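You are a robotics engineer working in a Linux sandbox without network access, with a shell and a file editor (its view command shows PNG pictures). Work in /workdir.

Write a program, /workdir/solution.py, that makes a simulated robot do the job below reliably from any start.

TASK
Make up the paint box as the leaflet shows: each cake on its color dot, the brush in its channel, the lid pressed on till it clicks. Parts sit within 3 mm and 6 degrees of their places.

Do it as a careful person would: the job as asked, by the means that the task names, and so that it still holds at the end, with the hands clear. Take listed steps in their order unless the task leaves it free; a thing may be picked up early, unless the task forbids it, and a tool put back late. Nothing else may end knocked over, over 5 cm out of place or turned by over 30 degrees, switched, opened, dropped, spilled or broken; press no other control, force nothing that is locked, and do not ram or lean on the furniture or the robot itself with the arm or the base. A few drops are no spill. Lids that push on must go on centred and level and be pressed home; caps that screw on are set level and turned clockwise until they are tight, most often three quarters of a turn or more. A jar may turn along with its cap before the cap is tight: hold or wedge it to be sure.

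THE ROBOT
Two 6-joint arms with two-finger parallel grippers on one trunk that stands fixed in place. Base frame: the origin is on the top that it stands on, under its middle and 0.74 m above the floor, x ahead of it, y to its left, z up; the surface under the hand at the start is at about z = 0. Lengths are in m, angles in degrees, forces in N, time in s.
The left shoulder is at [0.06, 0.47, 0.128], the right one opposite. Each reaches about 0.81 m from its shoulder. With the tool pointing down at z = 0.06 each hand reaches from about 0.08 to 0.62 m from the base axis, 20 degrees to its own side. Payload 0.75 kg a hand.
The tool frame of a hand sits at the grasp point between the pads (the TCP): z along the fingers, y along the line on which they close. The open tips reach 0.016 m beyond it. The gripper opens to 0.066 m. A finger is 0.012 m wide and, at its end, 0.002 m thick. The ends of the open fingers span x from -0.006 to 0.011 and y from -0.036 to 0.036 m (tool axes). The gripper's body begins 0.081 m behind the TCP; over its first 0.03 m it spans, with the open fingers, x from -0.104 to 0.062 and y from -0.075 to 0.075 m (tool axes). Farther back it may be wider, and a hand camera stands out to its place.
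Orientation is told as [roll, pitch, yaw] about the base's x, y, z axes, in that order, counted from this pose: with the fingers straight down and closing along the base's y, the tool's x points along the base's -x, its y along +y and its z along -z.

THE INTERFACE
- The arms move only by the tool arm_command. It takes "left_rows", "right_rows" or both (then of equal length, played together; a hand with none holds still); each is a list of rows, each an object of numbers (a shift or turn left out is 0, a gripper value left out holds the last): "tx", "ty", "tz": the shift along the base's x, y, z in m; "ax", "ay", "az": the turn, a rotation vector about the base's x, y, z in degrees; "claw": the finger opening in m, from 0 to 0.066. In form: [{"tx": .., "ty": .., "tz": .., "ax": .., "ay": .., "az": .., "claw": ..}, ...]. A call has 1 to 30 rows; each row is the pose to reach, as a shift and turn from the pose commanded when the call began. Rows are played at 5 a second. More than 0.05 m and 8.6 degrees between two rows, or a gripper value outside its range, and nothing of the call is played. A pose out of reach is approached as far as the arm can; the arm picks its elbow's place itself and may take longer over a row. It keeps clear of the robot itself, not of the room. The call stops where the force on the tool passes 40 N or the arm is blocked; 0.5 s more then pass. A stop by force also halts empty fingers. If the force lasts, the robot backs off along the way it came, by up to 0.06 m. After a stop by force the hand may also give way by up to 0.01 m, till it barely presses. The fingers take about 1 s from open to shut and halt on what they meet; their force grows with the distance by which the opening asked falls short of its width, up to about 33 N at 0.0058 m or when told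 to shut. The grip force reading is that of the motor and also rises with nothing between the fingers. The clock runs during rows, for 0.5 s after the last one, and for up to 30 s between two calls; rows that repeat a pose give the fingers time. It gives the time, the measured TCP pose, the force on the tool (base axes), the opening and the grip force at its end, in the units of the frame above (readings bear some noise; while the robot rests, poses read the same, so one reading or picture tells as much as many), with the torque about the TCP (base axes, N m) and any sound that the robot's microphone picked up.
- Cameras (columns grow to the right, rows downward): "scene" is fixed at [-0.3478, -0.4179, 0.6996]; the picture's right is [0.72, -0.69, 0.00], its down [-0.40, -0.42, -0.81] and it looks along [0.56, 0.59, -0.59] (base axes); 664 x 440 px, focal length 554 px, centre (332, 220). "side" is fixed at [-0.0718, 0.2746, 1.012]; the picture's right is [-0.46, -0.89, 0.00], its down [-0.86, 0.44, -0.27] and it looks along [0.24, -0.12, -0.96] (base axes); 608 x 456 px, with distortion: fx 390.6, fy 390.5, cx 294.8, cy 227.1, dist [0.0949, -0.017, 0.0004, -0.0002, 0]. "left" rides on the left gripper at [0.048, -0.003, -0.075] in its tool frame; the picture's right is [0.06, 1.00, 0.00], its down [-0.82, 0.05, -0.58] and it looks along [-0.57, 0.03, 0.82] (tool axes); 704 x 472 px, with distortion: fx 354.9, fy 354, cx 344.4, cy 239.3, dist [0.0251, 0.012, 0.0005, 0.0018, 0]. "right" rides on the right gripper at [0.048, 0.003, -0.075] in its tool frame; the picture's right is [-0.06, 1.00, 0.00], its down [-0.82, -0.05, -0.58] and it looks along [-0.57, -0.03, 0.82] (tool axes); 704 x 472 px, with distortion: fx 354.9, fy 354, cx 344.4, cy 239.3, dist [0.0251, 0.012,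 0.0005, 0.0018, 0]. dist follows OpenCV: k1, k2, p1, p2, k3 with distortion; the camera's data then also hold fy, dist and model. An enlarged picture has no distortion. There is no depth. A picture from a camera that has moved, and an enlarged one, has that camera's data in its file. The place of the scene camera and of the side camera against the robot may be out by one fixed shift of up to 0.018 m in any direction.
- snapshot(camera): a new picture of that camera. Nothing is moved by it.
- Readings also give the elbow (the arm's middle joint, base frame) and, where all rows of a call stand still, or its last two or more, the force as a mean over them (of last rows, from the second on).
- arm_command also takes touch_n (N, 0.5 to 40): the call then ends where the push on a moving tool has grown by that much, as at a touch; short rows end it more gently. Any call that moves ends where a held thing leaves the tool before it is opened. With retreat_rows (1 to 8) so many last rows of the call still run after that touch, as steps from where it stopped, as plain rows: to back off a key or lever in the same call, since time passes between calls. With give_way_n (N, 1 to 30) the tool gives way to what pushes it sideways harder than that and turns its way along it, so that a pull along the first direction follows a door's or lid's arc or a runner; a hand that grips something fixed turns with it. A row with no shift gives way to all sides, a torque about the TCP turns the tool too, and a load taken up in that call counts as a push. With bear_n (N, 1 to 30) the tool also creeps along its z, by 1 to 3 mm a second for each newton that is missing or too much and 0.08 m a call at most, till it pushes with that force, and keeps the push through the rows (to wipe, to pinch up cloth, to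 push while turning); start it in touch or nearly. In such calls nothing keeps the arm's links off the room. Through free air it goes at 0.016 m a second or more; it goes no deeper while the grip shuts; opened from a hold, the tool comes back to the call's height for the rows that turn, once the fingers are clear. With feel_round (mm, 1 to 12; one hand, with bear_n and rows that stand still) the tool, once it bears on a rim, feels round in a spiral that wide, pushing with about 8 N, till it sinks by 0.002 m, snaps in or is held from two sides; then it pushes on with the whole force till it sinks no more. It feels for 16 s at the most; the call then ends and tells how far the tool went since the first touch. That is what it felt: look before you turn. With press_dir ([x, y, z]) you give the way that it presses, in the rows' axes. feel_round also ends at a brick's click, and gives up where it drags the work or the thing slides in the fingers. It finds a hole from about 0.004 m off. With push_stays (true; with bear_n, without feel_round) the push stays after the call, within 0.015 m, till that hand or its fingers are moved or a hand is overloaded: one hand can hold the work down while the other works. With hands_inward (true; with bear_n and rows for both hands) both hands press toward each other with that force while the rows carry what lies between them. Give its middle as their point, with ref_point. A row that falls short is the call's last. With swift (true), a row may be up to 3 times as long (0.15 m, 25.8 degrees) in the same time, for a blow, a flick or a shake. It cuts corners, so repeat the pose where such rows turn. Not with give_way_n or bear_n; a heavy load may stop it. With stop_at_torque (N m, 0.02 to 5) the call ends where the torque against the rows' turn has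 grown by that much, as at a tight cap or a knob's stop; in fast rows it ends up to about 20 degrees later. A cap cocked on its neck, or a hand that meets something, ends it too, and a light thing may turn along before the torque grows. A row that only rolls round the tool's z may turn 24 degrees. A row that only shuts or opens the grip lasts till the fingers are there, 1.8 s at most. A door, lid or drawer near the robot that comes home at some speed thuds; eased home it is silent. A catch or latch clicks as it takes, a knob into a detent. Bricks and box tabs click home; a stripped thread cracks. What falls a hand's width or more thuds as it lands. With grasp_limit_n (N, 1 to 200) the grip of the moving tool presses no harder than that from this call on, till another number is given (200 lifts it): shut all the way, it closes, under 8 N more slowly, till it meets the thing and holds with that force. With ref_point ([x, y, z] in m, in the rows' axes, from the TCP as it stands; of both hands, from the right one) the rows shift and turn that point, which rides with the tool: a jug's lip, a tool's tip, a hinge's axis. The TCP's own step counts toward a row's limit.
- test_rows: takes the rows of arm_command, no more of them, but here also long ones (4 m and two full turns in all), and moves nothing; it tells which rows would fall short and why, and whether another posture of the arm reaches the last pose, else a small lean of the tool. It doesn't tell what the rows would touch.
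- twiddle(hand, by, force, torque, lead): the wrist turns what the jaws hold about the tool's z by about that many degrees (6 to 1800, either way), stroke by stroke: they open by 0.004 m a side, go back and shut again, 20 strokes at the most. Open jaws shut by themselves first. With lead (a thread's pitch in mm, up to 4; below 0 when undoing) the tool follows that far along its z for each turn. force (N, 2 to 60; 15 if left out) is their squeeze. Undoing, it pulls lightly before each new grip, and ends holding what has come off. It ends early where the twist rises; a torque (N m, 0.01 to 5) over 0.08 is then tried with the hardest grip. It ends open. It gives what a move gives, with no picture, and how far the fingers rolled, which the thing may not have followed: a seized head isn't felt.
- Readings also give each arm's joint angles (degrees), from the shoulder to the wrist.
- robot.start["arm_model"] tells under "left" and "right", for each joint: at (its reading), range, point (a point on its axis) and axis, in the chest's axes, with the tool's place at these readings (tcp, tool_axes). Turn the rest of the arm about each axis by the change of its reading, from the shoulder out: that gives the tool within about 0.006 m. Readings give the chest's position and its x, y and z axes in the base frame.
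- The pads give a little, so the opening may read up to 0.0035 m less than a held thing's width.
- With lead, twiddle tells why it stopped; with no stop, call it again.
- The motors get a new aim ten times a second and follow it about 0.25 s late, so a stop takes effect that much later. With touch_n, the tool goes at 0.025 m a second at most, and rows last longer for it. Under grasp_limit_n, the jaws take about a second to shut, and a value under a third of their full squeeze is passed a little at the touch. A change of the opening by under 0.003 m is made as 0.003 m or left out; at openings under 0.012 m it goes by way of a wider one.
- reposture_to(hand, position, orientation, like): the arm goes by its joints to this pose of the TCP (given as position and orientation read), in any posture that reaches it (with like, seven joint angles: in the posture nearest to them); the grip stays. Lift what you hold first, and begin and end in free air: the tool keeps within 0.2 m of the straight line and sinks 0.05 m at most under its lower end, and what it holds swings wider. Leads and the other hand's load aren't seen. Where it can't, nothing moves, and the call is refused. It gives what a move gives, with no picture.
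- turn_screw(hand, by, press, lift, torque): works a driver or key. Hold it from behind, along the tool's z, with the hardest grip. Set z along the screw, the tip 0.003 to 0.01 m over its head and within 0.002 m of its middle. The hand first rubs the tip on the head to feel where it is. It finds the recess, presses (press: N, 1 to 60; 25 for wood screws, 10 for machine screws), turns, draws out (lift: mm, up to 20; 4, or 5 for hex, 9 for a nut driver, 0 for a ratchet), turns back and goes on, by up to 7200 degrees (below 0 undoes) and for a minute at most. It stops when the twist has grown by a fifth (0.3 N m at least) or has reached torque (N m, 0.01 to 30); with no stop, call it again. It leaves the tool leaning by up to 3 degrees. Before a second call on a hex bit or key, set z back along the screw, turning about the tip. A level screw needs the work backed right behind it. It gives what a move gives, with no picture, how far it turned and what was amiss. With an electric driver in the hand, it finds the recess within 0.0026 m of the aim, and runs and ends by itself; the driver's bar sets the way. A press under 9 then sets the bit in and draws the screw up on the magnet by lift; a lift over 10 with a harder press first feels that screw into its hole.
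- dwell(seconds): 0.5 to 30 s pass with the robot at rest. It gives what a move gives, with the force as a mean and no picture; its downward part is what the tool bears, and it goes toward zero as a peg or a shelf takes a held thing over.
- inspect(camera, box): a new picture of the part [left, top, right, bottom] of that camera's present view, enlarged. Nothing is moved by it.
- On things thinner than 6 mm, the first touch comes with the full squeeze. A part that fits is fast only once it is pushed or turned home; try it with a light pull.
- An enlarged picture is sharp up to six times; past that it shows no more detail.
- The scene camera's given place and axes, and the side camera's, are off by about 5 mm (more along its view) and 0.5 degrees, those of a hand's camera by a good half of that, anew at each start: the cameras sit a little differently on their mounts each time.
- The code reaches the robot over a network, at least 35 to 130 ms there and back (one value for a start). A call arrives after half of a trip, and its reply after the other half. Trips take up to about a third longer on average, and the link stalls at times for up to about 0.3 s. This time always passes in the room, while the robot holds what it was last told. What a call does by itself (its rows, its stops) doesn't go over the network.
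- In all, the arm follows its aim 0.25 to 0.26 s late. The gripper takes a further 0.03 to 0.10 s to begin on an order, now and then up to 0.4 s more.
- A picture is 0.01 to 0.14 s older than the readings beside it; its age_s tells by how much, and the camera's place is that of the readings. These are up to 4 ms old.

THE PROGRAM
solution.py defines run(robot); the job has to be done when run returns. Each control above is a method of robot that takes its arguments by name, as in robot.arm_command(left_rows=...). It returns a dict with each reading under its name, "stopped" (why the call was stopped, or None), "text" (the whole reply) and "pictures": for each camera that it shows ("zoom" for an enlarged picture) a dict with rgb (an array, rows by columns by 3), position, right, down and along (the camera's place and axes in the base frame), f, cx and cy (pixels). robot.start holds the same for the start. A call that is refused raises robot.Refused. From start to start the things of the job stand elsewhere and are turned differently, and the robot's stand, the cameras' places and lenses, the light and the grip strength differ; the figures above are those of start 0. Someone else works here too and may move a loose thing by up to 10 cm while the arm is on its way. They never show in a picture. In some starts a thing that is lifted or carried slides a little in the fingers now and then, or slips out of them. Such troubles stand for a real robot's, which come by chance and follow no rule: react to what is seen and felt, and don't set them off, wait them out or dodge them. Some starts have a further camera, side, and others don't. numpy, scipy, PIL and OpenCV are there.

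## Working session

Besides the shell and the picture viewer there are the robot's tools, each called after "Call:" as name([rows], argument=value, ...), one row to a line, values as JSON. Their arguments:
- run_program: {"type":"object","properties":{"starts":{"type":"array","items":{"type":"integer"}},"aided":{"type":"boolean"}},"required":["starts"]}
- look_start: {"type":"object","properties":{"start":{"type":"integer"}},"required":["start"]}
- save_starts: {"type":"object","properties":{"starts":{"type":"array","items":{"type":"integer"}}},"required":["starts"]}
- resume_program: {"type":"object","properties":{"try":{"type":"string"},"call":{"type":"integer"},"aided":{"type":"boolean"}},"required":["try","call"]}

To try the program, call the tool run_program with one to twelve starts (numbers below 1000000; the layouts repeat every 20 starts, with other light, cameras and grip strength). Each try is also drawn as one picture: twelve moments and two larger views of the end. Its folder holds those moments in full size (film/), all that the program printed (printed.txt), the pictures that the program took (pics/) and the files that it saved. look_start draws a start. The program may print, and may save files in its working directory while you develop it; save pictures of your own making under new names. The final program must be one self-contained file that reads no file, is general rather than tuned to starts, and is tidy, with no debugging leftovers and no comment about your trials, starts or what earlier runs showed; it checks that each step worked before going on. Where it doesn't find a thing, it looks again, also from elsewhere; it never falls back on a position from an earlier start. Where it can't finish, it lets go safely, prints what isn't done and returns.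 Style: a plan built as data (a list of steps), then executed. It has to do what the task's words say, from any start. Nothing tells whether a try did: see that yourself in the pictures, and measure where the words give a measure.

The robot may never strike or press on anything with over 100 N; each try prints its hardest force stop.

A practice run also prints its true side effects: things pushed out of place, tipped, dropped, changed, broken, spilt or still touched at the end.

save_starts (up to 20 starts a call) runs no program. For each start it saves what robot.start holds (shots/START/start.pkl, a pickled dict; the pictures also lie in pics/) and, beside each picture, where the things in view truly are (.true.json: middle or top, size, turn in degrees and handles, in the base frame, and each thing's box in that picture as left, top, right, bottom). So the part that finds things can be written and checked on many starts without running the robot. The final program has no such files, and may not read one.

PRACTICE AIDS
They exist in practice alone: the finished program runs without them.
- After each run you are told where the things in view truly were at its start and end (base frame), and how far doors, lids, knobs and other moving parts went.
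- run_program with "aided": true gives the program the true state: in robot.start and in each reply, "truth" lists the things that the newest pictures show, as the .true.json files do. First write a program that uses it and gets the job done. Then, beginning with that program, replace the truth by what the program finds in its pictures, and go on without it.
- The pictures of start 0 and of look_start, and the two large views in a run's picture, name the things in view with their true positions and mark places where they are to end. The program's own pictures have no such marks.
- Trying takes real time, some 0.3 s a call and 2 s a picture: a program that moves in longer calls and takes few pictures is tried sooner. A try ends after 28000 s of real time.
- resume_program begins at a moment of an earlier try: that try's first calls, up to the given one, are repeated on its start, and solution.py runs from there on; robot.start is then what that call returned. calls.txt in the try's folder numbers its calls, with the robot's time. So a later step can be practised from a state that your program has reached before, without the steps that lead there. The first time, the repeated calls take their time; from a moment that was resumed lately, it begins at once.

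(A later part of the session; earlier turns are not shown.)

```bash
cd /workdir && ls -la . src runs | head -100 && cat src/a_geo.py src/b_view.py
```

```text
.:
total 808
drwxr-xr-x  8 agent agent   4096 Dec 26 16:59 .
drwxr-xr-x 22 root  root    4096 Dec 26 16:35 ..
-rw-r--r--  1 agent agent   1786 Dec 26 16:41 base.py
-rw-r--r--  1 agent agent    206 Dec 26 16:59 build.py
-rw-r--r--  1 agent agent 703816 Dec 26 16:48 cal.pkl
-rw-r--r--  1 agent agent   7805 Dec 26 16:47 cal.py
-rw-r--r--  1 agent agent   1285 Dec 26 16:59 dev.py
-rw-r--r--  1 agent agent    811 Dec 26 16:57 kin.pkl
-rw-r--r--  1 agent agent   2691 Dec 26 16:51 kin.py
-rw-r--r--  1 agent agent   2024 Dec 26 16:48 kin2.py
-rw-r--r--  1 agent agent    825 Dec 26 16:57 lib.py
-rw-r--r--  1 agent agent    656 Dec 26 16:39 mont.py
drwxr-xr-x  2 agent agent   4096 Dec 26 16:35 pics
drwxr-xr-x 19 agent agent   4096 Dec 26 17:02 runs
drwxr-xr-x 22 agent agent   4096 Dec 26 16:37 shots
-rw-r--r--  1 agent agent  33301 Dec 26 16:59 solution.py
drwxr-xr-x  2 agent agent   4096 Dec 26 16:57 src
drwxr-xr-x  3 agent agent   4096 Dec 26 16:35 start0
-rw-r--r--  1 agent agent    879 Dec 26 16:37 summ.py
-rw-r--r--  1 agent agent   1717 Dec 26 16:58 t.py
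drwxr-xr-x  2 agent agent   4096 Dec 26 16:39 v
-rw-r--r--  1 agent agent   2320 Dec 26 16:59 x1.py

runs:
total 76
drwxr-xr-x 19 agent agent 4096 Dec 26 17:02 .
drwxr-xr-x  8 agent agent 4096 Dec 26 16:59 ..
drwxr-xr-x  4 agent agent 4096 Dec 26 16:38 002_start4
drwxr-xr-x  4 agent agent 4096 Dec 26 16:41 003_start4
drwxr-xr-x  4 agent agent 4096 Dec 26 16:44 004_start1
drwxr-xr-x  4 agent agent 4096 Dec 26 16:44 004_start4
drwxr-xr-x  4 agent agent 4096 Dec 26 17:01 005_start20
drwxr-xr-x  4 agent agent 4096 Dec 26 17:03 006_start22
drwxr-xr-x  4 agent agent 4096 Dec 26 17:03 006_start23
drwxr-xr-x  4 agent agent 4096 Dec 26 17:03 006_start25
drwxr-xr-x  4 agent agent 4096 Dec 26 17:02 006_start26
drwxr-xr-x  4 agent agent 4096 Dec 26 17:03 006_start27
drwxr-xr-x  4 agent agent 4096 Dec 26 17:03 006_start28
drwxr-xr-x  4 agent agent 4096 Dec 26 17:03 006_start29
drwxr-xr-x  4 agent agent 4096 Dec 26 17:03 006_start31
drwxr-xr-x  4 agent agent 4096 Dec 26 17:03 006_start32
drwxr-xr-x  4 agent agent 4096 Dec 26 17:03 006_start33
drwxr-xr-x  4 agent agent 4096 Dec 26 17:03 006_start34
drwxr-xr-x  4 agent agent 4096 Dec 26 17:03 006_start36

src:
total 40
drwxr-xr-x 2 agent agent  4096 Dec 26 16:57 .
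drwxr-xr-x 8 agent agent  4096 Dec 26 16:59 ..
-rw-r--r-- 1 agent agent  3326 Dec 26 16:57 a_geo.py
-rw-r--r-- 1 agent agent  7013 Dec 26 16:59 b_view.py
-rw-r--r-- 1 agent agent 12095 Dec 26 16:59 c_arm.py
-rw-r--r-- 1 agent agent  7260 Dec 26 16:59 d_case.py
"""Make up the paint box: cakes on their dots, brush in its channel, lid pressed on.

Each arm first calibrates itself on the case with its hand camera.  Every grasp and
every placement is then aimed by fitting the known shapes of the parts to fresh
pictures, and is checked before the next one.  Lengths are in mm, angles in degrees.
"""
import itertools
import math

import cv2
import numpy as np

# ------------------------------------------------------------------ geometry

X, Y, Z = np.eye(3)
DOWN = np.diag([-1.0, 1.0, -1.0])
SIGNS = np.array(list(itertools.product((-1.0, 1.0), repeat=3)))
inv = np.linalg.inv
norm = np.linalg.norm


class Trouble(Exception):
    """A step didn't work out; the message says what was seen or felt."""


def turn(vector):
    """Rotation matrix of a rotation vector."""
    return cv2.Rodrigues(np.radians(np.asarray(vector, float)))[0]


def turn_vector(rotation):
    return np.degrees(cv2.Rodrigues(np.ascontiguousarray(rotation))[0].ravel())


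def frame(position=(0, 0, 0), rotation=np.eye(3)):
    pose = np.eye(4)
    pose[:3, :3], pose[:3, 3] = rotation, position
    return pose


def nudge(six):
    return frame(six[:3], turn(six[3:]))


def moved(pose, shift=(0, 0, 0), spin=(0, 0, 0)):
    """The pose shifted, and turned about its own origin, in the outer frame's axes."""
    return frame(pose[:3, 3] + shift, turn(spin) @ pose[:3, :3])


def gap(goal, pose):
    """The shift and the turn that take the pose to the goal."""
    return np.r_[goal[:3, 3] - pose[:3, 3], turn_vector(goal[:3, :3] @ pose[:3, :3].T)]


def carry(pose, points):
    return np.asarray(points) @ pose[:3, :3].T + pose[:3, 3]


def unit(vectors):
    return vectors / np.maximum(norm(vectors, axis=-1, keepdims=True), 1e-9)


def angle(a, b):
    return math.degrees(math.acos(np.clip(unit(a) @ unit(b), -1, 1)))


def heading(vector):
    return math.degrees(math.atan2(vector[1], vector[0]))


def along(start, end, count):
    """Points spread evenly over a segment."""
    share = (np.arange(count)[:, None] + 0.5) / count
    return np.asarray(start, float) * (1 - share) + np.asarray(end, float) * share


def box_distance(points, pose, half):
    """Distance from each point to a box; below 0 inside it."""
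    beyond = np.abs(carry(inv(pose), points)) - half
    return norm(np.maximum(beyond, 0), axis=-1) + np.minimum(beyond.max(-1), 0)


def hidden(points, eye, pose, half):
    """Which points a box hides from the eye."""
    local = inv(pose)
    start = carry(local, points)
    way = carry(local, eye) - start
    way[np.abs(way) < 1e-9] = 1e-9
    a, b = (-np.asarray(half) - start) / way, (np.asarray(half) - start) / way
    enter, leave = np.minimum(a, b).max(1), np.maximum(a, b).min(1)
    return (enter < leave) & (leave > 0)


def solve(misfit, start, spread, scale=1.0, rounds=4):
    """Robust least squares; the unknowns are expected within `spread` of zero."""
    x = np.array(start, float)
    firmness = 1 / np.asarray(spread, float) ** 2
    for _ in range(rounds):
        errors = misfit(x)
        slopes = np.array([misfit(x + step) - errors for step in np.eye(len(x)) * 0.01]).T * 100
        weighted = slopes.T / (1 + (errors / scale) ** 2)
        x -= np.linalg.solve(weighted @ slopes + np.diag(firmness), weighted @ errors + firmness * x)
    return x


# ------------------------------------------------------------------ pictures

DARKER = (-0.58, -0.58, -0.58)      # how the colour changes going outward over an edge
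BRIGHTER = (0.58, 0.58, 0.58)
TO_WOOD = (1.2, 0.0, -1.2)
ANY = (0.0, 0.0, 0.0)

# Outline of a finger as the camera sees it: x, distance outward from the pad, z (tip frame).
FINGER = np.array([[5, 0, 0], [5, 1.5, 0], [-5, 0, 0], [-29.7, 6.6, -75], [19.7, 35.4, -75], [0, 60, -80]])


def camera_pose(picture):
    axes = np.c_[picture["right"], picture["down"], picture["along"]]
    return frame(np.array(picture["position"]) * 1000, turn(turn_vector(axes)))


class Edges:
    """Points on a part's edges, with the edge's way, its outward side and its contrast."""

    def __init__(self, rows=()):
        self.rows = np.vstack([np.zeros((0, 12)), *rows])
        self.points, self.ways, self.outward, self.contrast = np.split(self.rows, 4, axis=1)

    @staticmethod
    def line(start, end, outward, contrast, count):
        rest = np.r_[unit(np.subtract(end, start)), outward, contrast]
        return np.c_[along(start, end, count), np.tile(rest, (count, 1))]

    def only(self, keep):
        return Edges([self.rows[keep]])


class Hits:
    """Where the edges of a part were found in a view."""

    def __init__(self, view, points, pixels, normals, sought):
        self.view, self.points, self.pixels, self.normals = view, points, pixels, normals
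        self.sought = sought

    def misfit(self, pose, eye=None):
        """Distances in pixels from the edges of the part at this pose."""
        return ((self.view.project(carry(pose, self.points), eye) - self.pixels) * self.normals).sum(1)


class View:
    """An undistorted picture of a hand camera, with the hand's place and opening."""

    def __init__(self, picture, joints, eye, tip, opening):
        self.rgb = cv2.GaussianBlur(picture["rgb"].astype(np.float32), (0, 0), 0.8)
        self.size = np.array(self.rgb.shape[1::-1])
        self.f = picture["f"]
        self.centre = np.array([picture["cx"], picture["cy"]]) - 0.5
        self.joints, self.eye, self.tip, self.opening = joints, eye, tip, opening
        self.hsv = cv2.cvtColor(self.rgb / 255, cv2.COLOR_RGB2HSV)
        self.fingers = self.finger_mask()

    def project(self, points, eye=None):
        eye = self.eye if eye is None else eye
        local = (np.asarray(points) - eye[:3, 3]) @ eye[:3, :3]
        return local[..., :2] / np.maximum(local[..., 2:], 1.0) * self.f + self.centre

    def on_plane(self, pixels, height):
        """The points at this height that the pixels show."""
        flat = (np.atleast_2d(pixels) - self.centre) / self.f
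        rays = np.c_[flat, np.ones(len(flat))] @ self.eye[:3, :3].T
        return self.eye[:3, 3] + rays * (height - self.eye[2, 3]) / np.minimum(rays[:, 2:], -0.05)

    def scale(self, point):
        """Pixels to the mm at a point."""
        return self.f / max((point - self.eye[:3, 3]) @ self.eye[:3, 2], 20.0)

    def shape(self, points):
        """Mask of the convex hull of some points."""
        mask = np.zeros(self.size[::-1], np.uint8)
        corners = np.clip(self.project(points), -2e4, 2e4) * 8
        cv2.fillConvexPoly(mask, cv2.convexHull(corners.round().astype(np.int32)), 1, cv2.LINE_8, 3)
        return mask

    def finger_mask(self):
        mask = np.zeros(self.size[::-1], np.uint8)
        for side in (-1, 1):
            outline = (FINGER + Y * self.opening / 2) * (1, side, 1)
            mask |= self.shape(carry(self.tip, outline))
        return mask

    def shows(self, points, margin=3):
        """Which points lie in the picture and clear of the fingers by so many pixels."""
        pixels = self.project(points)
        covered = cv2.dilate(self.fingers, np.ones((2 * int(margin) + 1,) * 2, np.uint8))
        u, v = np.clip(pixels.round().astype(int), 0, self.size - 1).T
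        return ((pixels > margin) & (pixels < self.size - 1 - margin)).all(1) & (covered[v, u] == 0)

    def sample(self, pixels):
        pixels = np.asarray(pixels, np.float32)
        grid = pixels if pixels.ndim == 3 else pixels[None]
        colours = cv2.remap(self.rgb, grid[..., 0], grid[..., 1], cv2.INTER_LINEAR,
                            borderMode=cv2.BORDER_REPLICATE)
        return colours.reshape(*pixels.shape[:-1], 3)

    def seek(self, edges, pose, reach, least=5.0):
        """Look across each edge point, up to `reach` pixels, for the step in colour."""
        if not len(edges.points):
            return Hits(self, np.zeros((0, 3)), np.zeros((0, 2)), np.zeros((0, 2)), 0)
        pixels = self.project(carry(pose, edges.points))
        ways = self.project(carry(pose, edges.points + 0.1 * edges.ways)) - pixels
        out = self.project(carry(pose, edges.points + 0.1 * edges.outward)) - pixels
        normals = unit(np.c_[ways[:, 1], -ways[:, 0]])
        normals *= np.where((normals * out).sum(1) < 0, -1, 1)[:, None]
        steps = np.arange(-math.ceil(reach) - 2, math.ceil(reach) + 2.1, 0.5)
        lines = pixels[:, None] + normals[:, None] * steps[:, None]
        profile = sum(self.sample(lines + unit(ways)[:, None] * k) for k in (-1.5, 0, 1.5)) / 3
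        change, steps = profile[:, 3:] - profile[:, :-3], steps[:-3] + 0.75
        strength = np.where(edges.contrast.any(1)[:, None],
                            (change * edges.contrast[:, None]).sum(2), norm(change, axis=2))
        before, here, after = strength[:, :-2], strength[:, 1:-1], strength[:, 2:]
        peaks = here * ((here >= before) & (here > after)) * np.exp(-0.5 * (steps[1:-1] / reach) ** 2)
        best = np.arange(len(pixels)), peaks.argmax(1)
        bend = np.minimum(before[best] - 2 * here[best] + after[best], -1e-6)
        offset = steps[1:-1][best[1]] + np.clip(0.25 * (before[best] - after[best]) / bend, -0.5, 0.5)
        found = (peaks[best] > 0) & (here[best] > least) & (np.abs(offset) <= reach)
        pixels = pixels + normals * offset[:, None]
        return Hits(self, edges.points[found], pixels[found], normals[found], len(found))


def track(views, edges_in, pose, spread, reaches, least=5.0):
    """Fit a part's pose to its edges.  `spread` is how far it may be off, in its own axes.

    Returns the pose and the share of the edge points that agree with it.
    """
    x = np.zeros(6)
    for reach in reaches:
        now = pose @ nudge(x)
        scales = [view.scale(now[:3, 3]) for view in views]
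        hits = [view.seek(edges_in(view, now), now, max(reach * scale, 2.0), least)
                for view, scale in zip(views, scales)]

        def misfit(six):
            return np.concatenate([found.misfit(pose @ nudge(six)) for found in hits]) / 1.5

        x = solve(misfit, x, spread, scale=max(0.5, 0.2 * reach * max(scales)), rounds=3)
    pose = pose @ nudge(x)
    close = sum((np.abs(found.misfit(pose)) < max(1.2, 0.3 * scale)).sum()
                for found, scale in zip(hits, scales))
    return pose, close / max(sum(found.sought for found in hits), 12)
```

```bash
cd /workdir && cat src/c_arm.py src/d_case.py
```

```text
# ------------------------------------------------------------------ arms

USED = [0, 1, 3, 4, 5, 6]                               # the six joints among the seven readings
TIP = frame((3.45, 0.0, 16.3))                          # middle between the fingertips, from the TCP
PLAY = np.array([0.19, 0.8, 0.42, 0.13, 0.18, 0.2])     # half of each joint's friction dead band
OFFSET_SPREAD = np.r_[[1.5] * 5, 2.5, [0.15] * 2, [0.4] * 2, [1.2] * 3, [0.3] * 3]
WIDE = 66.0


class Arm:
    """One arm: calibrated kinematics, and moves that make up for the joints' friction.

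    Poses are those of the tip frame: the tool's axes, set between the ends of the fingers.
    """

    def __init__(self, robot, name):
        self.robot, self.name = robot, name
        self.side = 1 if name == "left" else -1
        start = robot.start
        model = start["arm_model"][name]
        chest = frame(np.array(start["chest position"]) * 1000, np.array(start["chest axes"]).T)
        self.rest = np.array(model["at"])[USED]
        self.limits = np.array(model["range"])[USED]
        self.pivots = carry(chest, np.array(model["point"])[USED] * 1000)
        self.axes = unit(np.array(model["axis"])[USED] @ chest[:3, :3].T)
        tool_axes = turn(turn_vector(chest[:3, :3] @ np.array(model["tool_axes"]).T))
        self.home = frame(carry(chest, np.array(model["tcp"]) * 1000), tool_axes)
        picture = start["pictures"][name]
        self.lens = picture["f"], np.array([picture["cx"], picture["cy"]])
        self.frame_size = np.array(picture["rgb"].shape[1::-1])
        self.told_mount = inv(self.home) @ camera_pose(picture)
        self.mount = inv(TIP) @ self.told_mount         # the camera in the tip frame
        self.offsets = np.zeros(len(OFFSET_SPREAD))     # joint zeros, sag, and the hand's seat
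        self.base = np.eye(4)
        self.joints = self.rest.copy()
        self.aim = self.rest.copy()                     # the joint angles that were last asked for
        self.slack = np.zeros(6)                        # where the aim stands within the dead band
        self.opening = self.claw = WIDE
        self.reply = start

    # -- kinematics

    def chain(self, joints):
        """The TCP by the nominal model, with the joints' axes and pivots."""
        rotation, shift, axes, pivots = np.eye(3), np.zeros(3), [], []
        for axis, pivot, change in zip(self.axes, self.pivots, joints - self.rest):
            axes.append(rotation @ axis)
            pivots.append(rotation @ pivot + shift)
            rotation = rotation @ turn(axis * change)
            shift = pivots[-1] - rotation @ pivot
        return frame(shift, rotation) @ self.home, np.array(axes), np.array(pivots)

    def tip_at(self, joints, offsets=None):
        """Where the fingertips truly are at these joint readings."""
        offsets = self.offsets if offsets is None else offsets
        tcp, axes, pivots = self.chain(joints)
        masses = np.array([pivots[1] + pivots[2], pivots[2] + pivots[4], pivots[4] + tcp[:3, 3]]) / 2
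        levers = np.array([masses[min(j - 1, 2):].sum(0) - (3 - min(j - 1, 2)) * pivots[j]
                           for j in range(1, 5)])
        loads = 0.0075 * (axes[1:5, 1] * levers[:, 0] - axes[1:5, 0] * levers[:, 1])
        bent = joints + offsets[:6] + np.r_[0, offsets[6:10] * loads, 0]
        return self.base @ self.chain(bent)[0] @ TIP @ nudge(offsets[10:])

    def rates(self, joints, point=None):
        """Shift of a point of the hand, and turn, for one degree of each joint."""
        tcp, axes, pivots = self.chain(joints)
        point = tcp[:3, 3] if point is None else point
        return np.r_[np.radians(np.cross(axes, point - pivots).T), axes.T]

    def joints_for(self, goal, seed, model=None):
        """Joint readings that bring the tip (or `model`) to the goal; None if there are none."""
        joints = np.array(seed, float)
        for _ in range(40):
            now = (model or self.tip_at)(joints)
            error = gap(goal, now)
            if np.abs(error).max() < 0.005:
                return joints
            step = np.linalg.lstsq(self.rates(joints, now[:3, 3]), error, rcond=1e-5)[0]
            joints += step / max(1.0, np.abs(step).max() / 20)
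        return None

    def posture(self, goal):
        """The elbow-up posture for a tip pose, if it lies well within the joints' ranges."""
        bearing = heading(goal[:3, 3] - self.pivots[0]) - heading(self.home[:3, 3] - self.pivots[0])
        seed = np.array([self.rest[0] + bearing * self.axes[0, 2], 15, 90, 0, 75, 0])
        error = gap(goal, self.chain(seed)[0])
        seed[5] = error[5] * np.sign(self.axes[5, 2])
        joints = self.joints_for(goal, seed)
        if joints is None:
            return None
        joints[5] = (joints[5] + 180) % 360 - 180
        inside = (joints > self.limits[:, 0] + 6) & (joints < self.limits[:, 1] - 6)
        return joints if inside.all() and joints[2] > 32 and joints[4] > 15 else None

    @property
    def tip(self):
        return self.tip_at(self.joints)

    # -- readings

    def note(self, tcp):
        """Take in a reading of the TCP, which is finer than those of the joints."""
        joints = self.joints_for(tcp, self.joints, lambda q: self.chain(q)[0])
        if joints is not None:
            self.joints = joints

    def look(self, points=None, margin=0.0):
        """A picture, enlarged to the given points and so many mm round them."""
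        low, high = np.zeros(2), self.frame_size.astype(float)
        if points is not None:
            local = carry(inv(self.tip @ self.mount), np.atleast_2d(points))
            depth = np.maximum(local[:, 2:], 20)
            pixels = local[:, :2] / depth * self.lens[0] + self.lens[1]
            rim = margin * self.lens[0] / depth
            first, last = (pixels - rim).min(0), (pixels + rim).max(0)
            span = self.frame_size * np.clip(((last - first) / self.frame_size).max(), 0.18, 1)
            low = np.clip((first + last - span) / 2, 0, self.frame_size - span)
            high = low + span
        box = [int(round(value)) for value in (*low, *high)]
        picture = self.robot.inspect(camera=self.name, box=box)["pictures"]["zoom"]
        self.note(camera_pose(picture) @ inv(self.told_mount))
        tip = self.tip
        return View(picture, self.joints.copy(), tip @ self.mount, tip, self.opening)

    # -- moves

    def play(self, aims, claw=None, **options):
        """Play rows given as joint aims, and keep track of the aim and of the dead bands."""
        if claw is not None:
            self.claw = float(np.clip(claw, 0, WIDE))
        steps = []
        for last, aim in zip([self.aim, *aims], aims):
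            stride = gap(self.chain(aim)[0], self.chain(last)[0])
            count = max(1, math.ceil(norm(stride[:3]) / 46), math.ceil(norm(stride[3:]) / 8.2))
            steps += [last + (aim - last) * (k + 1) / count for k in range(count)]
        for first in range(0, len(steps), 21):
            part = steps[first:first + 21]
            origin, before = self.chain(self.aim)[0], self.joints
            rows = [self.row(aim, origin) for aim in part]
            self.reply = self.robot.arm_command(**{self.name + "_rows": rows}, **options)
            self.read()
            if self.reply["stopped"]:
                self.aim, self.slack = self.joints.copy(), np.zeros(6)
                return self.reply["stopped"]
            self.slack = np.clip(self.slack + (part[-1] - self.aim) - (self.joints - before), -PLAY, PLAY)
            self.aim = part[-1].copy()
        return None

    def row(self, aim, origin):
        step = gap(self.chain(aim)[0], origin)
        values = *(step[:3] / 1000), *step[3:], self.claw / 1000
        return dict(zip(("tx", "ty", "tz", "ax", "ay", "az", "claw"), map(float, values)))

    def read(self):
        told = {key: self.reply[f"{self.name}_{key}"]
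                for key in ("position", "orientation", "joint angles", "gripper_width")}
        roll, pitch, yaw = told["orientation"]
        self.joints = np.array(told["joint angles"])[USED]
        self.note(frame(np.array(told["position"]) * 1000,
                        turn(Z * yaw) @ turn(Y * pitch) @ turn(X * roll) @ DOWN))
        self.opening = told["gripper_width"] * 1000

    def steer(self, path, hold=1, relax=True, least=0.0, **options):
        """Take the joints along a path: each aim leads by the dead band, and rests in its middle."""
        aims, last = [], self.joints
        centre = self.aim - self.slack - self.joints
        ways = np.zeros(6)
        for joints in path:
            change = joints - last
            ways = np.where(np.abs(change) > np.maximum(least, 1e-3), np.sign(change), ways)
            aims.append(np.where(ways == 0, self.joints, joints) + centre + ways * PLAY)
            last = joints
        aims += [aims[-1]] * hold
        if relax:
            aims.append(aims[-1] - ways * PLAY)
        stopped = self.play(aims, **options)
        if not stopped:
            self.slack = np.zeros(6) if relax else np.where(ways == 0, self.slack, ways * PLAY)
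        return stopped

    def route(self, goals, pace):
        """Joint path along straight lines through tip poses; the wrist turns the way that is open."""
        path, pose, joints = [], self.tip, self.joints
        for goal in goals:
            end = self.posture(goal)
            if end is None:
                raise Trouble(f"the {self.name} hand can't reach {goal[:3, 3].round()}")
            step = gap(goal, pose)
            count = math.ceil(max(norm(step[:3]) / pace, norm(step[3:]) / 6, 1,
                                  np.abs(end - joints).max() / 6.5))
            first = joints
            for share in np.arange(1, count + 1) / count:
                between = first + (end - first) * share
                target = frame(pose[:3, 3] + step[:3] * share, self.tip_at(between)[:3, :3])
                joints = self.joints_for(target, between)
                joints = between if joints is None else joints
                path.append(joints)
            pose = goal
        return path

    def go(self, *goals, pace=28.0, hold=1, **options):
        """Move through tip poses, to within a few mm."""
        stopped = self.steer(self.route(goals, pace), hold=hold, **options)
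        if stopped:
            raise Trouble(f"the {self.name} hand was stopped: {stopped}")

    def settle(self, goal, within=0.6, height=1.0, spin=0.6, point=(0, 0, 0), tries=8):
        """Close in on a tip pose till `point` of the hand is this near to its place."""
        for attempt in range(tries + 1):
            tip = self.tip
            shift, twist = carry(goal, point) - carry(tip, point), gap(goal, tip)[3:]
            if norm(shift[:2]) < within and abs(shift[2]) < height and norm(twist) < max(spin, 1.2) \
                    and abs(twist[2]) < spin:
                return True
            if attempt == tries:
                return False
            weights = 1 / np.array([within, within, height, 1.2, 1.2, spin])
            rates = self.rates(self.joints, carry(tip, point)) * weights[:, None]
            step = sparse_step(rates, np.r_[shift, twist] * weights)
            if self.steer([self.joints + step], hold=2):
                raise Trouble(f"the {self.name} hand met something: {self.reply['stopped']}")

    def grip(self, opening, **options):
        self.play([self.aim] * 3, claw=opening, **options)
        return self.opening


def sparse_step(rates, error):
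    """A joint step that removes a weighted error; as each joint that moves adds scatter, few do."""
    best = None
    for chosen in itertools.product((False, True), repeat=6):
        columns = rates * chosen
        step = np.linalg.lstsq(columns, error, rcond=None)[0]
        scatter = 0.03 + 0.07 * PLAY + 0.08 * np.abs(step)
        cost = norm(columns @ step - error) ** 2 + ((norm(columns, axis=0) * scatter) ** 2).sum()
        if any(chosen) and (best is None or cost < best[0]):
            best = cost, step * chosen
    return best[1]


# ------------------------------------------------------------------ the case

COLOURS = ["white", "yellow", "orange", "red", "pink", "purple", "blue", "teal", "green", "brown", "black"]
# hue from and to, saturation from and to, value from and to
TINTS = {
    "yellow": (41, 64, 0.68, 1.0, 0.35, 1.0),
    "orange": (13, 34, 0.72, 1.0, 0.42, 1.0),
    "red": (-14, 11, 0.68, 1.0, 0.25, 1.0),
    "pink": (312, 352, 0.22, 0.72, 0.3, 1.0),
    "purple": (252, 295, 0.45, 1.0, 0.12, 1.0),
    "blue": (212, 248, 0.5, 1.0, 0.12, 1.0),
    "teal": (158, 195, 0.45, 1.0, 0.15, 1.0),
    "green": (92, 145, 0.45, 1.0, 0.12, 1.0),
}
BOARD = 9.0                                 # height of the board's top
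# The case's frame lies under its middle, with x across it toward the wells and y toward white.
CASE_HALF = np.array([29.0, 136.5])
WALL_HALF = np.array([25.6, 133.3])
FLANGE, FLOOR, RIM = 2.5, 3.0, 8.0
WELL_HALF = np.array([16.2, 10.6])
CHANNEL, CHANNEL_HALF = -17.4, np.array([5.9, 93.2])
DOT_RADIUS = 6.4
DOTS = np.array([[7.1, 120.0 - 24 * k, 3.5] for k in range(11)])
CAKE_HALF = np.array([15.5, 10.0, 6.5])


def well(colour):
    """Pose of a seated cake in the case's frame."""
    return frame((*DOTS[COLOURS.index(colour), :2], FLOOR + CAKE_HALF[2]))


def tinted(view, colour):
    first, last, *bounds = TINTS[colour]
    hue, rest = view.hsv[..., 0], view.hsv[..., 1:]
    return ((hue - first) % 360 < last - first) & ((rest >= bounds[::2]) & (rest <= bounds[1::2])).all(2)


def find_dots(view):
    """The row of dots in a view, as {well number: pixel}; the camera's pose may be well out."""
    spots = []
    for colour in TINTS:
        count, _, stats, middles = cv2.connectedComponentsWithStats(tinted(view, colour).astype(np.uint8))
        for (_, _, width, height, area), pixel in zip(stats[1:], middles[1:]):
            if area < max(20, 0.55 * width * height):
                continue
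            place, right, below = view.on_plane(pixel + [[0, 0], [1, 0], [0, 1]], BOARD + FLOOR)
            size = area * norm(np.cross(right - place, below - place)) / (math.pi * DOT_RADIUS ** 2)
            if 0.55 < size < 1.6:
                spots.append((COLOURS.index(colour), pixel, place))
    best = {}
    for (a, _, first), (b, _, second) in itertools.combinations(spots, 2):
        if a != b and 20 < norm(second - first) / abs(b - a) < 28:
            row = {k: pixel for k, pixel, place in spots
                   if norm(first + (second - first) * (k - a) / (b - a) - place) < 3}
            best = max(best, row, key=len)
    return best if len(best) >= 3 else {}


def case_from_dots(view, dots):
    numbers = np.array(list(dots))
    places = view.on_plane(np.array(list(dots.values())), BOARD + FLOOR)
    rotation = turn(Z * (heading(places[numbers.argmin()] - places[numbers.argmax()]) - 90))
    return frame(np.r_[(places.mean(0) - rotation @ DOTS[numbers].mean(0))[:2], BOARD], rotation)


def case_edges(view, case, filled=(), others=(), ribs=True):
    """The edges of the case that a view shows; `others` are boxes (pose, half) in the way."""
    eye = carry(inv(case), view.eye[:3, 3])
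    rows = []
    for axis, side in itertools.product((0, 1), (-1, 1)):
        out, way = np.eye(3)[axis] * side, np.eye(3)[1 - axis]
        corners = [(CASE_HALF, 0.0), (CASE_HALF, FLANGE), (WALL_HALF, RIM)]
        half, height = max(corners, key=lambda c: (c[0][axis] - eye @ out) / (eye[2] - c[1]))
        middle, span = out * half[axis] + Z * height, way * (half[1 - axis] - 3)
        rows.append(Edges.line(middle - span, middle + span, out, TO_WOOD, (50, 12)[axis]))
    spokes = np.array([turn(Z * a)[0] for a in range(0, 360, 24)])
    for colour, dot in zip(COLOURS, DOTS):
        if colour not in filled:
            ring = dot + spokes * DOT_RADIUS
            at_rim = ring + (eye - ring) * (RIM - dot[2]) / (eye[2] - dot[2])
            in_sight = (np.abs(at_rim - dot)[:, :2] < WELL_HALF - 1).all(1)
            rows.append(np.c_[ring, np.cross(Z, spokes), spokes, np.zeros_like(ring)][in_sight])
            for side in (-1, 1):
                middle = np.array([dot[0], dot[1] + side * WELL_HALF[1], RIM])
                if ribs and (middle - eye)[1] * side > 0.2 * eye[2]:
                    rows.append(Edges.line(middle - X * 14, middle + X * 14, -Y * side, DARKER, 6))
    edges = Edges(rows)
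    points = carry(case, edges.points)
    keep = view.shows(points, 4 + view.f / 120)
    for pose, half in [*others, *((case @ well(colour), CAKE_HALF) for colour in filled)]:
        keep &= ~hidden(points, view.eye[:3, 3], pose, half + 1.2)
    return edges.only(keep)


def fit_arm(arm, views, case):
    """Calibrate an arm on pictures of the case.  Returns the case's pose as this arm finds it."""
    sightings = [(view, dots) for view, dots in ((view, find_dots(view)) for view in views) if dots]
    spread = np.r_[OFFSET_SPREAD, 10, 10, 3]
    x = np.r_[arm.offsets, 0, 0, 0]

    def placed(x):
        return case @ frame((x[-3], x[-2], 0), turn(Z * x[-1]))

    def eye(view, x):
        return arm.tip_at(view.joints, x[:-3]) @ arm.mount

    def dot_misfit(x):
        return np.concatenate([(view.project(carry(placed(x), DOTS[list(dots)]), eye(view, x))
                                - list(dots.values())).ravel() for view, dots in sightings])

    def edge_misfit(x):
        return np.concatenate([found.misfit(placed(x), eye(found.view, x)) for found in hits]) / 3

    for scale in (50, 8, 2):
        x = solve(dot_misfit, x, spread, scale, rounds=2)
    for reach in (6, 4, 3):
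        for view in views:
            view.eye = eye(view, x)
        hits = [view.seek(case_edges(view, placed(x), ribs=False), placed(x), reach) for view in views]
        x = solve(edge_misfit, x, spread, reach / 10, rounds=2)
    arm.offsets = x[:-3]
    return placed(x), 3 * np.median(np.abs(edge_misfit(x)))


def fit_fingers(arm, views):
    """Find where the hand camera sits against the fingertips.  Returns the share of edges that fit."""
    def finger_edges(view, _):
        rows = []
        for side in (-1, 1):
            near, outer, far, far_up, outer_up = (FINGER[:5] + Y * view.opening / 2) * (1, side, 1)
            rows += [Edges.line(near - X, far + X, -Y * side, BRIGHTER, 10),
                     Edges.line(*along(far, far_up, 20)[[0, 5]], -Y * side, BRIGHTER, 10),
                     Edges.line(*along(outer, outer_up, 20)[[0, 5]], X, BRIGHTER, 10)]
        return Edges(rows)

    for view in views:
        view.eye = arm.mount
    tip, share = track(views, finger_edges, np.eye(4), [4, 4, 4, 0.05, 0.05, 0.05], (6, 5, 3, 1.5, 0.8), 20)
    if share > 0.5:
        arm.mount = inv(tip) @ arm.mount
    for view in views:
        view.eye = view.tip @ arm.mount
        view.fingers = view.finger_mask()
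    return share


def hand_pose(position, yaw=0.0, lean=(0, 0, 0)):
    """A tip pose with the fingers down, turned by `yaw` and then leant."""
    return frame(position, turn(lean) @ turn(Z * yaw) @ DOWN)


def viewing(point, distance, yaw=0.0, lean=(0, 0, 0)):
    """A tip pose from which the camera sees a point just short of the fingertips."""
    pose = hand_pose(point, yaw, lean)
    return pose @ frame((-44.5 + 0.27 * (distance + 91), 0, -distance))
```

```bash
cd /workdir && cat build.py dev.py x1.py lib.py mont.py summ.py
```

```text
import glob,sys
s=''.join(open(f).read() for f in sorted(glob.glob('/workdir/src/[a-y]_*.py')))
for extra in sys.argv[1:]: s+='\n'+open(extra).read()
open('/workdir/solution.py','w').write(s.rstrip()+'\n')
import pickle,time
np.set_printoptions(precision=2,suppress=True,linewidth=200)
LOG=[]; TAG=['']
class Spy:
    def __init__(s,robot): s.r=robot; s.start=robot.start; s.Refused=robot.Refused; s.n=0; s.truth=robot.start.get('truth')
    def __getattr__(s,name):
        def f(**kw):
            s.n+=1; r=getattr(s.r,name)(**kw)
            if 'truth' in r: s.truth=r['truth']
            if name=='arm_command':
                extra=[l for l in r['text'].split('\n') if not l.startswith(('time','left_','right_','chest','left joints','right joints'))]
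                if extra: print('   [call %d]'%s.n,' | '.join(extra)[:300])
            if name=='inspect': s.pic={k:v for k,v in r['pictures']['zoom'].items() if k!='rgb'}
            return r
        return f
_look=Arm.look
def look(self,*a,**k):
    v=_look(self,*a,**k); v.n=self.robot.n
    LOG.append(dict(n=self.robot.n,h=self.name,tag=TAG[0],pic=self.robot.pic,joints=v.joints,eye=v.eye,tip=v.tip,opening=v.opening,truth=self.robot.truth)); return v
Arm.look=look
def dump(robot,**kw):
    st={k:v for k,v in robot.start.items()}
    st['pictures']={c:{**p,'rgb':np.zeros((p['rgb'].shape[0],p['rgb'].shape[1],0),np.uint8)} for c,p in st['pictures'].items()}
    pickle.dump(dict(start=st,log=LOG,**kw),open('log.pkl','wb'))
def run(robot):
    robot=Spy(robot); arms=[Arm(robot,'left'),Arm(robot,'right')]; cal={}
    truth=[t for t in robot.start['truth'] if t['name']=='paint cake']
    park=lambda a:a.go(hand_pose((230,a.side*370,200)))
    try:
        park(arms[1])
        for arm in arms:
            s=arm.side; TAG[0]='cal'
            arm.go(hand_pose((250,s*130,190)),hold=2); V=[arm.look()]
            case=case_from_dots(V[0],find_dots(V[0]))
            y=np.clip(case[1,3]*s+40,50,120)*s; x=case[0,3]+7
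            for d,yaw,lean,dy in [(70,0,(0,0,0),0),(80,80*s,(0,0,0),-20),(130,0,(0,14,0),10),(110,-45*s,(0,-14,0),10),(120,-90*s,(-20*s,0,0),0),(110,-90*s,(12*s,0,0),40),(50,-90*s,(0,0,0),40)]:
                g=viewing((x,y+dy*s,12),d,yaw,lean)
                if arm.posture(g) is None: print('skip',d,yaw,lean); continue
                arm.go(g,hold=2); V.append(arm.look())
            sh=fit_fingers(arm,V); case,err=fit_arm(arm,V,case)
            print(arm.name,'fingers',round(sh,2),'case',case[:3,3],round(heading(case[:3,0]),2),round(err,2),arm.offsets)
            cal[arm.name]=(arm.mount,arm.offsets,case)
            TAG[0]='survey'; cy=case[1,3]
            for x,dy,lean in[(320,170,0),(320,310,0),(220,270,0),(170,270,15)]:
                g=hand_pose((x,cy+s*dy,190),0,(0,lean,0))
                arm.go(g,hold=2); arm.look()
            for t in truth:
                c=np.array(t['centre'])*1000
                if (c[1]-cy)*s<0: continue
                TAG[0]='A'
                opts=[(0,0),(-45*s,0),(45*s,0)] if c[0]<340 else [(180,15),(-150*s,15),(-120*s,20)]
                G=[g for g in(viewing(c,75,yaw,(0,-l,0)) for yaw,l in opts) if arm.posture(g) is not None]
                if not G: print('no view',c); continue
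                arm.go(moved(arm.tip,Z*max(0,85-arm.tip[2,3])),G[0],hold=2); arm.look(c,45)
                TAG[0]='B'
                yaws=sorted([t['yaw'],t['yaw']+180],key=lambda a:math.cos(math.radians(a))*(1 if c[0]>340 else -1))
                G=[g for g in(hand_pose(c,a,(0,-20*(c[0]>370),0))@frame((0,0,-50)) for a in yaws) if arm.posture(g) is not None]
                if not G: print('no view B',c); continue
                arm.go(moved(G[0],Z*20),G[0],hold=2); arm.look(c,30)
            arm.go(moved(arm.tip,Z*60)); park(arm)
    finally: dump(robot,cal=cal)
import glob,pickle,os
for _f in sorted(glob.glob('/workdir/src/[a-y]_*.py')): exec(compile(open(_f).read(),_f,'exec'))
np.set_printoptions(precision=2,suppress=True,linewidth=200)
class Fake:
    def __init__(s,start): s.start=start
def mkview(arm,p,opening):
    arm.note(camera_pose(p)@inv(arm.told_mount)); tip=arm.tip
    if 'dist' in p:
        c=np.array([p['cx']-.5,p['cy']-.5]); K=np.array([[p['f'],0,c[0]],[0,p['fy'],c[1]],[0,0,1]]); K2=K.copy(); K2[1,1]=p['f']
        p=dict(p,rgb=cv2.undistort(p['rgb'],K,np.array(p['dist']),None,K2))
    return View(p,arm.joints.copy(),tip@arm.mount,tip,opening)
def bgr(v): return np.clip(v.rgb[...,::-1],0,255).astype(np.uint8).copy()
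def dotsat(im,px,col=(0,0,255),r=1.2):
    for u in np.clip(px,-3000,3000): cv2.circle(im,tuple(int(a) for a in u*16),int(r*16),col,-1,16,4)
import cv2,sys,numpy as np
def mont(files,out,cols=3,size=(664,440),label=True):
    ims=[]
    for f in files:
        im=cv2.imread(f) if isinstance(f,str) else f
        im=cv2.resize(im,size,interpolation=cv2.INTER_AREA if im.shape[1]>size[0] else cv2.INTER_CUBIC)
        if label and isinstance(f,str): cv2.putText(im,f.split('/')[-1][:-4],(3,14),0,0.5,(0,255,255),1)
        ims.append(im)
    while len(ims)%cols: ims.append(ims[0]*0)
    cv2.imwrite(out,np.vstack([np.hstack(ims[i:i+cols]) for i in range(0,len(ims),cols)]))
if __name__=='__main__':
    cols=int(sys.argv[2]); w=int(sys.argv[3])
    mont(sys.argv[4:],sys.argv[1],cols,(w,w*2//3))
import json,glob,pickle,sys
for s in range(20):
    th={}
    for f in glob.glob(f'shots/{s}/pics/*.true.json'):
        for t in json.load(open(f))['things']:
            th[(t['name'],tuple(t['centre']))]=t
    st=pickle.load(open(f'shots/{s}/start.pkl','rb'))
    print('==',s, st['left_position'],st['right_position'], 'sh',st['arm_model']['left']['point'][1],st['chest position'], 'scene',st['pictures']['scene']['position'],'side',st['pictures']['side']['position'])
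    cakes=[t for t in th.values() if t['name']=='paint cake']
    print('  cakes',len(cakes),set(tuple(t['size']) for t in cakes),' '.join('(%d,%d,%d|%d%s)'%(*[round(1000*c) for c in t['centre']],t['yaw'],'' if not t['tilt'] else ' T%d'%t['tilt']) for t in cakes))
    for t in th.values():
        if t['name']!='paint cake': print('  ',t['name'],t['centre'],t['size'],t['yaw'],t['tilt'],t['foot_top_z'])
```

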